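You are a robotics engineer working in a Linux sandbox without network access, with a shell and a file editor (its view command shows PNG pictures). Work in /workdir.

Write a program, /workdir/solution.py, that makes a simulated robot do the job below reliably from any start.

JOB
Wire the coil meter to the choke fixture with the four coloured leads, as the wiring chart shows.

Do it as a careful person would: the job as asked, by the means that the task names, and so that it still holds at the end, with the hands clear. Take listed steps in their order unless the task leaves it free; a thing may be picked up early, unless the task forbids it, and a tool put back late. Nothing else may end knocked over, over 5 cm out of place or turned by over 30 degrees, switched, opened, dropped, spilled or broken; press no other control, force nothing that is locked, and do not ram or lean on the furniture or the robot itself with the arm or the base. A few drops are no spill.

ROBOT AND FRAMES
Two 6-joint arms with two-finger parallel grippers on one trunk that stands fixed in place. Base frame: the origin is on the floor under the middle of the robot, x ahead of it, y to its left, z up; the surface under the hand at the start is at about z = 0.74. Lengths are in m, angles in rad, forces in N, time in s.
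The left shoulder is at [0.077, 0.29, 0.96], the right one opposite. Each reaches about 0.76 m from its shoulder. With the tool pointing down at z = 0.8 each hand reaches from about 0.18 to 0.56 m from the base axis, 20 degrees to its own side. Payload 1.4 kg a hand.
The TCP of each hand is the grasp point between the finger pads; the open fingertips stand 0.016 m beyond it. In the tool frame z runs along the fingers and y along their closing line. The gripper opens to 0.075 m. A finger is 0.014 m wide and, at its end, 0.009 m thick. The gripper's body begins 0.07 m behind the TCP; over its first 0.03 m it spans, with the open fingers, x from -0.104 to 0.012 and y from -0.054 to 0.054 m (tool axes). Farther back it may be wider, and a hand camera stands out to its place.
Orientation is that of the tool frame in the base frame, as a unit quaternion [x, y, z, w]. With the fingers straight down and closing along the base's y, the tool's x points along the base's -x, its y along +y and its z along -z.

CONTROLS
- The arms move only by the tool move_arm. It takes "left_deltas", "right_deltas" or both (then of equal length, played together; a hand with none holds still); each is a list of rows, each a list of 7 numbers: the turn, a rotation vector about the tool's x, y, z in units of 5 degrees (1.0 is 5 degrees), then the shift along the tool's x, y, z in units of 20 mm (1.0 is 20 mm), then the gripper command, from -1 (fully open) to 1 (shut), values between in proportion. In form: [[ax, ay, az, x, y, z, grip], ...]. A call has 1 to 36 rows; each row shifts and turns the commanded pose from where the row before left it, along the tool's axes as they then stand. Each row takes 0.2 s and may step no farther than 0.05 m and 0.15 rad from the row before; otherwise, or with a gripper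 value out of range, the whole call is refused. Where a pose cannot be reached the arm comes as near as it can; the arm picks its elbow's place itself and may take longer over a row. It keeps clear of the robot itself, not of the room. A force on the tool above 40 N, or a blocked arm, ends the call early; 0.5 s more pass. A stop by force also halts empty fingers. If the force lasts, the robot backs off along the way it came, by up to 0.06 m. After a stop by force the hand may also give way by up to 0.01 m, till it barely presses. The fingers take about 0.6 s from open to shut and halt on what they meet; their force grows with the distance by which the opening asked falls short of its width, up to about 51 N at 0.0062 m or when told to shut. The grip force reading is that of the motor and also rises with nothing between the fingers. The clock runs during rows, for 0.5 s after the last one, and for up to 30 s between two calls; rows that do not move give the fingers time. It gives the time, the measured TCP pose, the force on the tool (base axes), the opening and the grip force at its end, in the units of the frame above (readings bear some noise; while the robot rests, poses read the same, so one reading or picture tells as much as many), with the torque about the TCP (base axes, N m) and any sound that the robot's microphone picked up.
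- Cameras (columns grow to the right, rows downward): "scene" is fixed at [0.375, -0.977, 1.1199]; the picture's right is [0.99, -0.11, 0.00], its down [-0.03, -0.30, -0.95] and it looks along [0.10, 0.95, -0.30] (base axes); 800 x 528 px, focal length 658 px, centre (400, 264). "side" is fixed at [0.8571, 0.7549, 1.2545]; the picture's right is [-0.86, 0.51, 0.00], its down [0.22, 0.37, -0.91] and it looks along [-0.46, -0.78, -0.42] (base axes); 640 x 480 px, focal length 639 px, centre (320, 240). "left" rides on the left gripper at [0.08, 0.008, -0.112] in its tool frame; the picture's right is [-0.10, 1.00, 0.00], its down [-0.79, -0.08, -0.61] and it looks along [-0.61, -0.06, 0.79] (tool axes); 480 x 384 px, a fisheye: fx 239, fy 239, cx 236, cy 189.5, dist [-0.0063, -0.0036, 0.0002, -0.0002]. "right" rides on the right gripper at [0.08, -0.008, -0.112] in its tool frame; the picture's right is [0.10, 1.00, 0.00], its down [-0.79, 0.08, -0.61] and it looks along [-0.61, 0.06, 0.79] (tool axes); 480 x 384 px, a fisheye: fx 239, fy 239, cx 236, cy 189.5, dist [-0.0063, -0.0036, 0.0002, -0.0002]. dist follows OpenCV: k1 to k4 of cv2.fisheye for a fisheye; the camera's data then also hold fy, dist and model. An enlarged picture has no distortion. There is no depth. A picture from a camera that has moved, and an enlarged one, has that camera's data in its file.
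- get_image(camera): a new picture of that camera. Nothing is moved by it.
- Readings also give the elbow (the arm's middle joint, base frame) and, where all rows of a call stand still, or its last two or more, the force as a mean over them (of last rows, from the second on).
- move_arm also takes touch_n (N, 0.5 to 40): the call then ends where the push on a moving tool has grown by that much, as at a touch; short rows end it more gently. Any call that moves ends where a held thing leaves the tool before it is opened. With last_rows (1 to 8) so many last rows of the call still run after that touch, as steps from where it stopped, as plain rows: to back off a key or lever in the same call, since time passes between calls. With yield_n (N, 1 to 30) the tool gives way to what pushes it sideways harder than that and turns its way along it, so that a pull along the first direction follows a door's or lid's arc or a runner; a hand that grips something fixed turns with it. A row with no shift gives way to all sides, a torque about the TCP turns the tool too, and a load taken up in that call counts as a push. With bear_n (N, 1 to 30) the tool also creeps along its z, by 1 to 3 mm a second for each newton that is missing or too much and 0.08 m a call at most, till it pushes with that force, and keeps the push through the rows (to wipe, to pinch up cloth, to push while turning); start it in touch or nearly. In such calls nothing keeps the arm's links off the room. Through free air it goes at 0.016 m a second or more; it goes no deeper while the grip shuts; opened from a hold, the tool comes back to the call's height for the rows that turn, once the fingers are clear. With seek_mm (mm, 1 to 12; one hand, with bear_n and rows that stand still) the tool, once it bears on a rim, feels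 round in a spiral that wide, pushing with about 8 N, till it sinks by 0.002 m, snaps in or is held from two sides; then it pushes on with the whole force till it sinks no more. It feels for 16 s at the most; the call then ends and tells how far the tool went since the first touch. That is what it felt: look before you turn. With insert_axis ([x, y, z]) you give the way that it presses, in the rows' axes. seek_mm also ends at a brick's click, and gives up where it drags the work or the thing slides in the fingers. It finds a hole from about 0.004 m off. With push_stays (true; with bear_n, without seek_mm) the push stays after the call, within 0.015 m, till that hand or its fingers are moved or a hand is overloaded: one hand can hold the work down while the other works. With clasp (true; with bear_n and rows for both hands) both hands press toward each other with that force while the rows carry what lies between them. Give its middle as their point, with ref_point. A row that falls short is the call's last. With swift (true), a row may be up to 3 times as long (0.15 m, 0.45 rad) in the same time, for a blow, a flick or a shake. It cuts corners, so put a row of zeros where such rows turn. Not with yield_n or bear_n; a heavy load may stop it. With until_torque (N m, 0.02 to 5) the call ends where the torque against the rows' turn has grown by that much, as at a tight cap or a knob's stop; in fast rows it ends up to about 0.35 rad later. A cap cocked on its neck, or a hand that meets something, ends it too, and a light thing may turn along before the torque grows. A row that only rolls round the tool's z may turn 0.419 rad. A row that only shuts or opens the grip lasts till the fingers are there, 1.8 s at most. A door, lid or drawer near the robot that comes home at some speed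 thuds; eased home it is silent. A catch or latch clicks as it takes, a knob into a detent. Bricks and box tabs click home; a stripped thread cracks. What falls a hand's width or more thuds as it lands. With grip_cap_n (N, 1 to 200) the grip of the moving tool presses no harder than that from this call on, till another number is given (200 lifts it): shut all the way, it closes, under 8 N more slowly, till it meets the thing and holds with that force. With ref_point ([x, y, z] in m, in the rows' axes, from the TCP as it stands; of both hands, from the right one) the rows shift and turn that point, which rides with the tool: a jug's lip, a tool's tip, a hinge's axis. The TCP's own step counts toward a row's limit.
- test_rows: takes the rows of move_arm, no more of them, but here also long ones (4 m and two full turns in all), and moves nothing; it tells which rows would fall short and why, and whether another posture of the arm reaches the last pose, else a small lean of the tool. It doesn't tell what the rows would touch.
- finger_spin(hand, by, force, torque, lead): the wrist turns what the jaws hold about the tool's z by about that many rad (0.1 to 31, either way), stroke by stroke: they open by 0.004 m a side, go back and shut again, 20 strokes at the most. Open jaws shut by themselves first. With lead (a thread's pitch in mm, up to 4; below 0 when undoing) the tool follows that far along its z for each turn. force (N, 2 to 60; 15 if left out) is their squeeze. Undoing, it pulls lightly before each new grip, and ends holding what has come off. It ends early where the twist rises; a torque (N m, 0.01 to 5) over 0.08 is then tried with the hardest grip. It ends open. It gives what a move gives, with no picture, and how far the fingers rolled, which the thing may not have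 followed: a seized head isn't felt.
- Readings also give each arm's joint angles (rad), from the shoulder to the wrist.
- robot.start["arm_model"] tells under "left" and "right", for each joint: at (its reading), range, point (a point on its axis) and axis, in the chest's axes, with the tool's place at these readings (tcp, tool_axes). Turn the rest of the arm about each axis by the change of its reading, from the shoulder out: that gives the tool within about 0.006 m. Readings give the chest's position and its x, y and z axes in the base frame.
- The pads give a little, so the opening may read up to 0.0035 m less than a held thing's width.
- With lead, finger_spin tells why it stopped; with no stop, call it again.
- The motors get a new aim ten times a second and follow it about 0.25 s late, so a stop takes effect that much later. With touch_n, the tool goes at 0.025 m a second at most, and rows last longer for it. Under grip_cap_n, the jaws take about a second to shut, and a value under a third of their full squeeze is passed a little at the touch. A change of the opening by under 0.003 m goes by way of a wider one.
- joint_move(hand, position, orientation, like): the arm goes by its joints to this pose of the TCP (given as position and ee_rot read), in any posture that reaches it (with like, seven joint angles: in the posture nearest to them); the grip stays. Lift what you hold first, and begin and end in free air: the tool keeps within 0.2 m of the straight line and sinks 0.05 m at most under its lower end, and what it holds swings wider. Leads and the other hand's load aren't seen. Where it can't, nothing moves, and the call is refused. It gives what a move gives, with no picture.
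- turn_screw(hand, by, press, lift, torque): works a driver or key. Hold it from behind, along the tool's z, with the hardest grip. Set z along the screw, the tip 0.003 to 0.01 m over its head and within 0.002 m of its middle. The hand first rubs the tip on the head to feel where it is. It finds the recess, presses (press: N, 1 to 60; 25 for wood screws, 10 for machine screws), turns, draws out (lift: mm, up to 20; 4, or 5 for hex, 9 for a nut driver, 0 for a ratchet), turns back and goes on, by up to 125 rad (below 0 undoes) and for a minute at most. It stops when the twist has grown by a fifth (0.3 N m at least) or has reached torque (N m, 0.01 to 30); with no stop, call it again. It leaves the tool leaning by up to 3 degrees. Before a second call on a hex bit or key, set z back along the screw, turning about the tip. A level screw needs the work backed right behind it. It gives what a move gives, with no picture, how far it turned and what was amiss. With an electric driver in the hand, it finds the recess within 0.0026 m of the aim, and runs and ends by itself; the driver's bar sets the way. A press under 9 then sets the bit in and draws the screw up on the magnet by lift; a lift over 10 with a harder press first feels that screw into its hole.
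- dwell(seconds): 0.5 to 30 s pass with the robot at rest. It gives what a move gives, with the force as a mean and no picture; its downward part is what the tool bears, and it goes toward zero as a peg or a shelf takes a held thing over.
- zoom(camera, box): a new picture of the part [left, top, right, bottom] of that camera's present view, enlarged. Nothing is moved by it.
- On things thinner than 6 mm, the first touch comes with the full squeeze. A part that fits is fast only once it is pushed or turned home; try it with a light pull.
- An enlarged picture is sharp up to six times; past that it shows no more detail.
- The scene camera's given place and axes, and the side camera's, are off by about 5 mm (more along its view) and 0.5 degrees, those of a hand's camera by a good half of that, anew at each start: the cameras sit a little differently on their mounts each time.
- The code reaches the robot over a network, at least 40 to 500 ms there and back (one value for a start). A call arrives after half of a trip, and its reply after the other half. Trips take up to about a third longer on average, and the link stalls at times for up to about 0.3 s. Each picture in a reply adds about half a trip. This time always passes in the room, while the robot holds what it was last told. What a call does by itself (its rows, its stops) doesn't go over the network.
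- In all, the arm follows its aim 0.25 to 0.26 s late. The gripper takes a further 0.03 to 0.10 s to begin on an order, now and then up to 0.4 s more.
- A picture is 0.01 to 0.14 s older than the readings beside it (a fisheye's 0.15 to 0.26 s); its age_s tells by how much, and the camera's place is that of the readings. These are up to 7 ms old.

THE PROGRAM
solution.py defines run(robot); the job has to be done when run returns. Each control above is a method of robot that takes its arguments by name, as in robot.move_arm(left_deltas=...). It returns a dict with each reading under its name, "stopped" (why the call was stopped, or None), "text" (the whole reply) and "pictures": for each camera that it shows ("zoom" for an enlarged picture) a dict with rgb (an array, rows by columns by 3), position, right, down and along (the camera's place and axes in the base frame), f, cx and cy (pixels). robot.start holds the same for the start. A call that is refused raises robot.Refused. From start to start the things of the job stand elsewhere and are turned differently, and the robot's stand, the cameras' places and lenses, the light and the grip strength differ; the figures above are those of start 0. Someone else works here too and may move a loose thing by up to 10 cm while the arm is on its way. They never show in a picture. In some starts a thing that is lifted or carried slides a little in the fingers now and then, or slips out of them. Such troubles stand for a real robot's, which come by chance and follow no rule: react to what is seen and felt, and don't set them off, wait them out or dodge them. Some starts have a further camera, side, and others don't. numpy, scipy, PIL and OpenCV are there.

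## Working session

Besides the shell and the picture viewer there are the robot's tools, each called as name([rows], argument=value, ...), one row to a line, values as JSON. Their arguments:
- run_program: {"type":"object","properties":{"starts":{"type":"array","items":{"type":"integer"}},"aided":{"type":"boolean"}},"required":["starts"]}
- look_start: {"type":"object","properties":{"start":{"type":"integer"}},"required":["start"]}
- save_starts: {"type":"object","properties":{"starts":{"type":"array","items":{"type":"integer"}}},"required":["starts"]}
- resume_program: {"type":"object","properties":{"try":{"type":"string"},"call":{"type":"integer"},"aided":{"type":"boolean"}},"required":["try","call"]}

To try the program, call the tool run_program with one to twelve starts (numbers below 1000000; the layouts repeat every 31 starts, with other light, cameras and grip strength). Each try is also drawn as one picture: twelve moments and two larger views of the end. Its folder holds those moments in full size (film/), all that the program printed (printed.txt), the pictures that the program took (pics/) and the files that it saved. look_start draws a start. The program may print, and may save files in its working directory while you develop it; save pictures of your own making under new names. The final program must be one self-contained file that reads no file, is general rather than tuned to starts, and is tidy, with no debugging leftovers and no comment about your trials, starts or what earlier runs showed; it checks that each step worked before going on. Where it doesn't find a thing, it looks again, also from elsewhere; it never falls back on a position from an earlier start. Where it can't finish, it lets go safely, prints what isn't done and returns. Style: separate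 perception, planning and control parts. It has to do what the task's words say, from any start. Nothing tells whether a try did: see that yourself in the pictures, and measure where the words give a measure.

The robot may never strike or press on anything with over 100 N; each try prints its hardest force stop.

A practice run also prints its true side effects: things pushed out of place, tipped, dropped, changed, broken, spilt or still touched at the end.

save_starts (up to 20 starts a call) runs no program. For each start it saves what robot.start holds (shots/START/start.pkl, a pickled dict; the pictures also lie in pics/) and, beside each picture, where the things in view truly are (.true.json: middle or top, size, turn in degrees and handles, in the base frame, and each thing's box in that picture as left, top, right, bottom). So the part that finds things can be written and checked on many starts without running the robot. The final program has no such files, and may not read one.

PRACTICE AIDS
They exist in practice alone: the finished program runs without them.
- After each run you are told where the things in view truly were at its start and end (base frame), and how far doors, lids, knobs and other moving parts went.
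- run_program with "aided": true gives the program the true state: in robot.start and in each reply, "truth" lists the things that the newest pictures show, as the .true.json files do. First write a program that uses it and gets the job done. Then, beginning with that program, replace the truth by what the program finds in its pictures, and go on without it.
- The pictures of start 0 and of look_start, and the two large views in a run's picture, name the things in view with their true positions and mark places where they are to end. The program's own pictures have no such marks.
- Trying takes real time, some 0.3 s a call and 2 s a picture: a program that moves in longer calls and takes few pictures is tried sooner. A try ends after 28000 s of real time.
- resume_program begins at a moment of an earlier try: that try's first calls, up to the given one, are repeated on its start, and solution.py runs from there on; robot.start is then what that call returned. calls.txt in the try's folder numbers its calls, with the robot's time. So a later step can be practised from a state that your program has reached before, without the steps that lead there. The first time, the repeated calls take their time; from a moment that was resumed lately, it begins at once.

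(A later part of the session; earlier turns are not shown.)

```bash
cd /workdir; python - <<'E'
import numpy as np
# start: meter(x,y), fixture(x,y,turn); ends: (meter plug, fixture plug) for red, yellow, blue, green
D={179:((.538,.215),(.544,-.023,-100),[(.503,.287,.519,.015),(.503,.251,.524,.05),(.503,.179,.509,-.056),(.503,.143,.504,-.092)]),
180:((.537,.115),(.51,-.13,-110),[(.503,.187,.49,-.084),(.503,.151,.502,-.05),(.503,.079,.466,-.152),(.503,.043,.453,-.186)]),
181:((.537,.065),(.55,-.178,-99),[(.503,.137,.521,-.137),(.503,.101,.527,-.101),(.503,.029,.51,-.208),(.503,-.007,.504,-.243)]),
182:((.487,.165),(.477,-.07,-85),[(.453,.237,.439,-.037),(.453,.201,.436,-.001),(.453,.129,.446,-.109),(.453,.093,.449,-.145)]),
183:((.487,.215),(.504,-.024,-96),[(.453,.287,.474,.015),(.453,.251,.478,.051),(.453,.179,.467,-.056),(.453,.143,.462,-.092)]),
184:((.537,.115),(.532,-.111,-88),[(.503,.187,.5,-.081),(.503,.151,.496,-.045),(.503,.079,.507,-.153),(.503,.043,.511,-.188)]),
185:((.488,.115),(.477,-.124,-103),[(.453,.187,.452,-.081),(.453,.151,.46,-.046),(.453,.079,.436,-.151),(.453,.043,.427,-.187)]),
186:((.487,.065),(.437,-.172,-101),[(.453,.137,.411,-.13),(.453,.101,.418,-.094),(.453,.029,.397,-.2),(.453,-.007,.39,-.235)]),
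187:((.487,.065),(.429,-.162,-96),[(.407,.142,.398,-.122),(.416,.107,.402,-.086),(.436,.038,.39,-.194),(.445,.004,.387,-.229)]),
190:((.538,.065),(.512,-.173,-115),[(.503,.137,.477,-.122),(.503,.101,.503,-.096),(.503,.029,.427,-.173),(.503,-.007,.402,-.199)]),
199:((.488,.015),(.43,-.216,-90),[(.487,.103,.395,-.18),(.479,.067,.395,-.144),(.465,-.003,.396,-.252),(.458,-.038,.396,-.288)])}
for s,(m,f,e) in D.items():
    e=np.array(e);out=[]
    for P,ys,home,t0 in((e[:,:2],[.072,.036,-.036,-.072],m,0),(e[:,2:],[.036,.072,-.036,-.072],f[:2],f[2]+90)):
        ys=np.array(ys);c=P.mean(0);y=ys@(P-c);y/=np.linalg.norm(y);x=np.array([y[1],-y[0]])
        out.append('fit %.1f mm moved %.1f cm %.0f deg'%(1e3*np.abs(P-c-np.outer(ys,y)).max(),100*np.linalg.norm(c+.035*x-home),abs(np.degrees(np.arctan2(x[1],x[0]))-t0)))
    print(s,'meter',out[0],'| fixture',out[1])
from PIL import Image
S=[179,184,187,190,199,181]
o=Image.new('RGB',(3*640,2*400))
for k,s in enumerate(S):
    import glob
    o.paste(Image.open(sorted(glob.glob(f'runs/045_start{s}/film/11_*'))[0]).convert('RGB').resize((640,400)),((k%3)*640,(k//3)*400))
o.save('tmp/b.png')
E
cmp solution.py runs/045_start199/solution.py && cmp solution.py tmp/final_v14.py && echo "solution.py is the tested build"
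```

```text
179 meter fit 0.0 mm moved 0.0 cm 0 deg | fixture fit 0.5 mm moved 0.5 cm 2 deg
180 meter fit 0.0 mm moved 0.1 cm 0 deg | fixture fit 0.4 mm moved 0.1 cm 0 deg
181 meter fit 0.0 mm moved 0.1 cm 0 deg | fixture fit 0.3 mm moved 0.0 cm 0 deg
182 meter fit 0.0 mm moved 0.1 cm 0 deg | fixture fit 0.3 mm moved 0.0 cm 0 deg
183 meter fit 0.0 mm moved 0.1 cm 0 deg | fixture fit 0.7 mm moved 0.1 cm 0 deg
184 meter fit 0.0 mm moved 0.1 cm 0 deg | fixture fit 0.4 mm moved 0.7 cm 4 deg
185 meter fit 0.0 mm moved 0.0 cm 0 deg | fixture fit 0.6 mm moved 0.1 cm 0 deg
186 meter fit 0.0 mm moved 0.1 cm 0 deg | fixture fit 0.6 mm moved 0.1 cm 0 deg
187 meter fit 0.6 mm moved 3.2 cm 16 deg | fixture fit 0.5 mm moved 0.1 cm 0 deg
190 meter fit 0.0 mm moved 0.0 cm 0 deg | fixture fit 0.5 mm moved 3.5 cm 19 deg
199 meter fit 0.5 mm moved 2.1 cm 12 deg | fixture fit 0.2 mm moved 0.1 cm 0 deg
solution.py is the tested build
```

View /workdir/tmp/b.png

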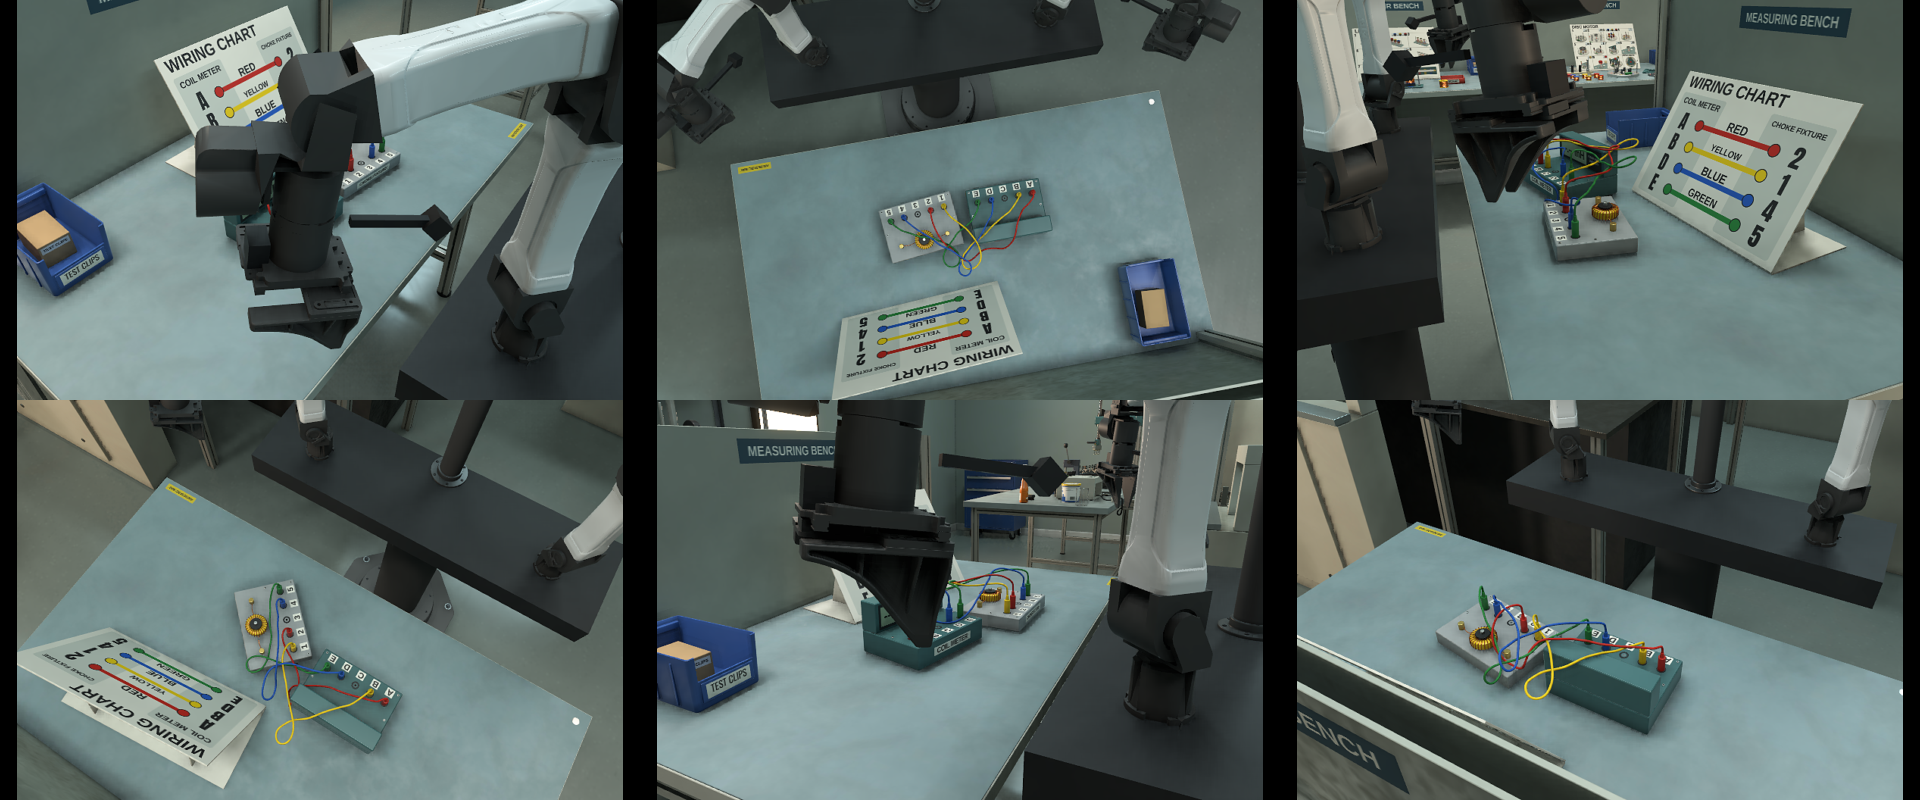

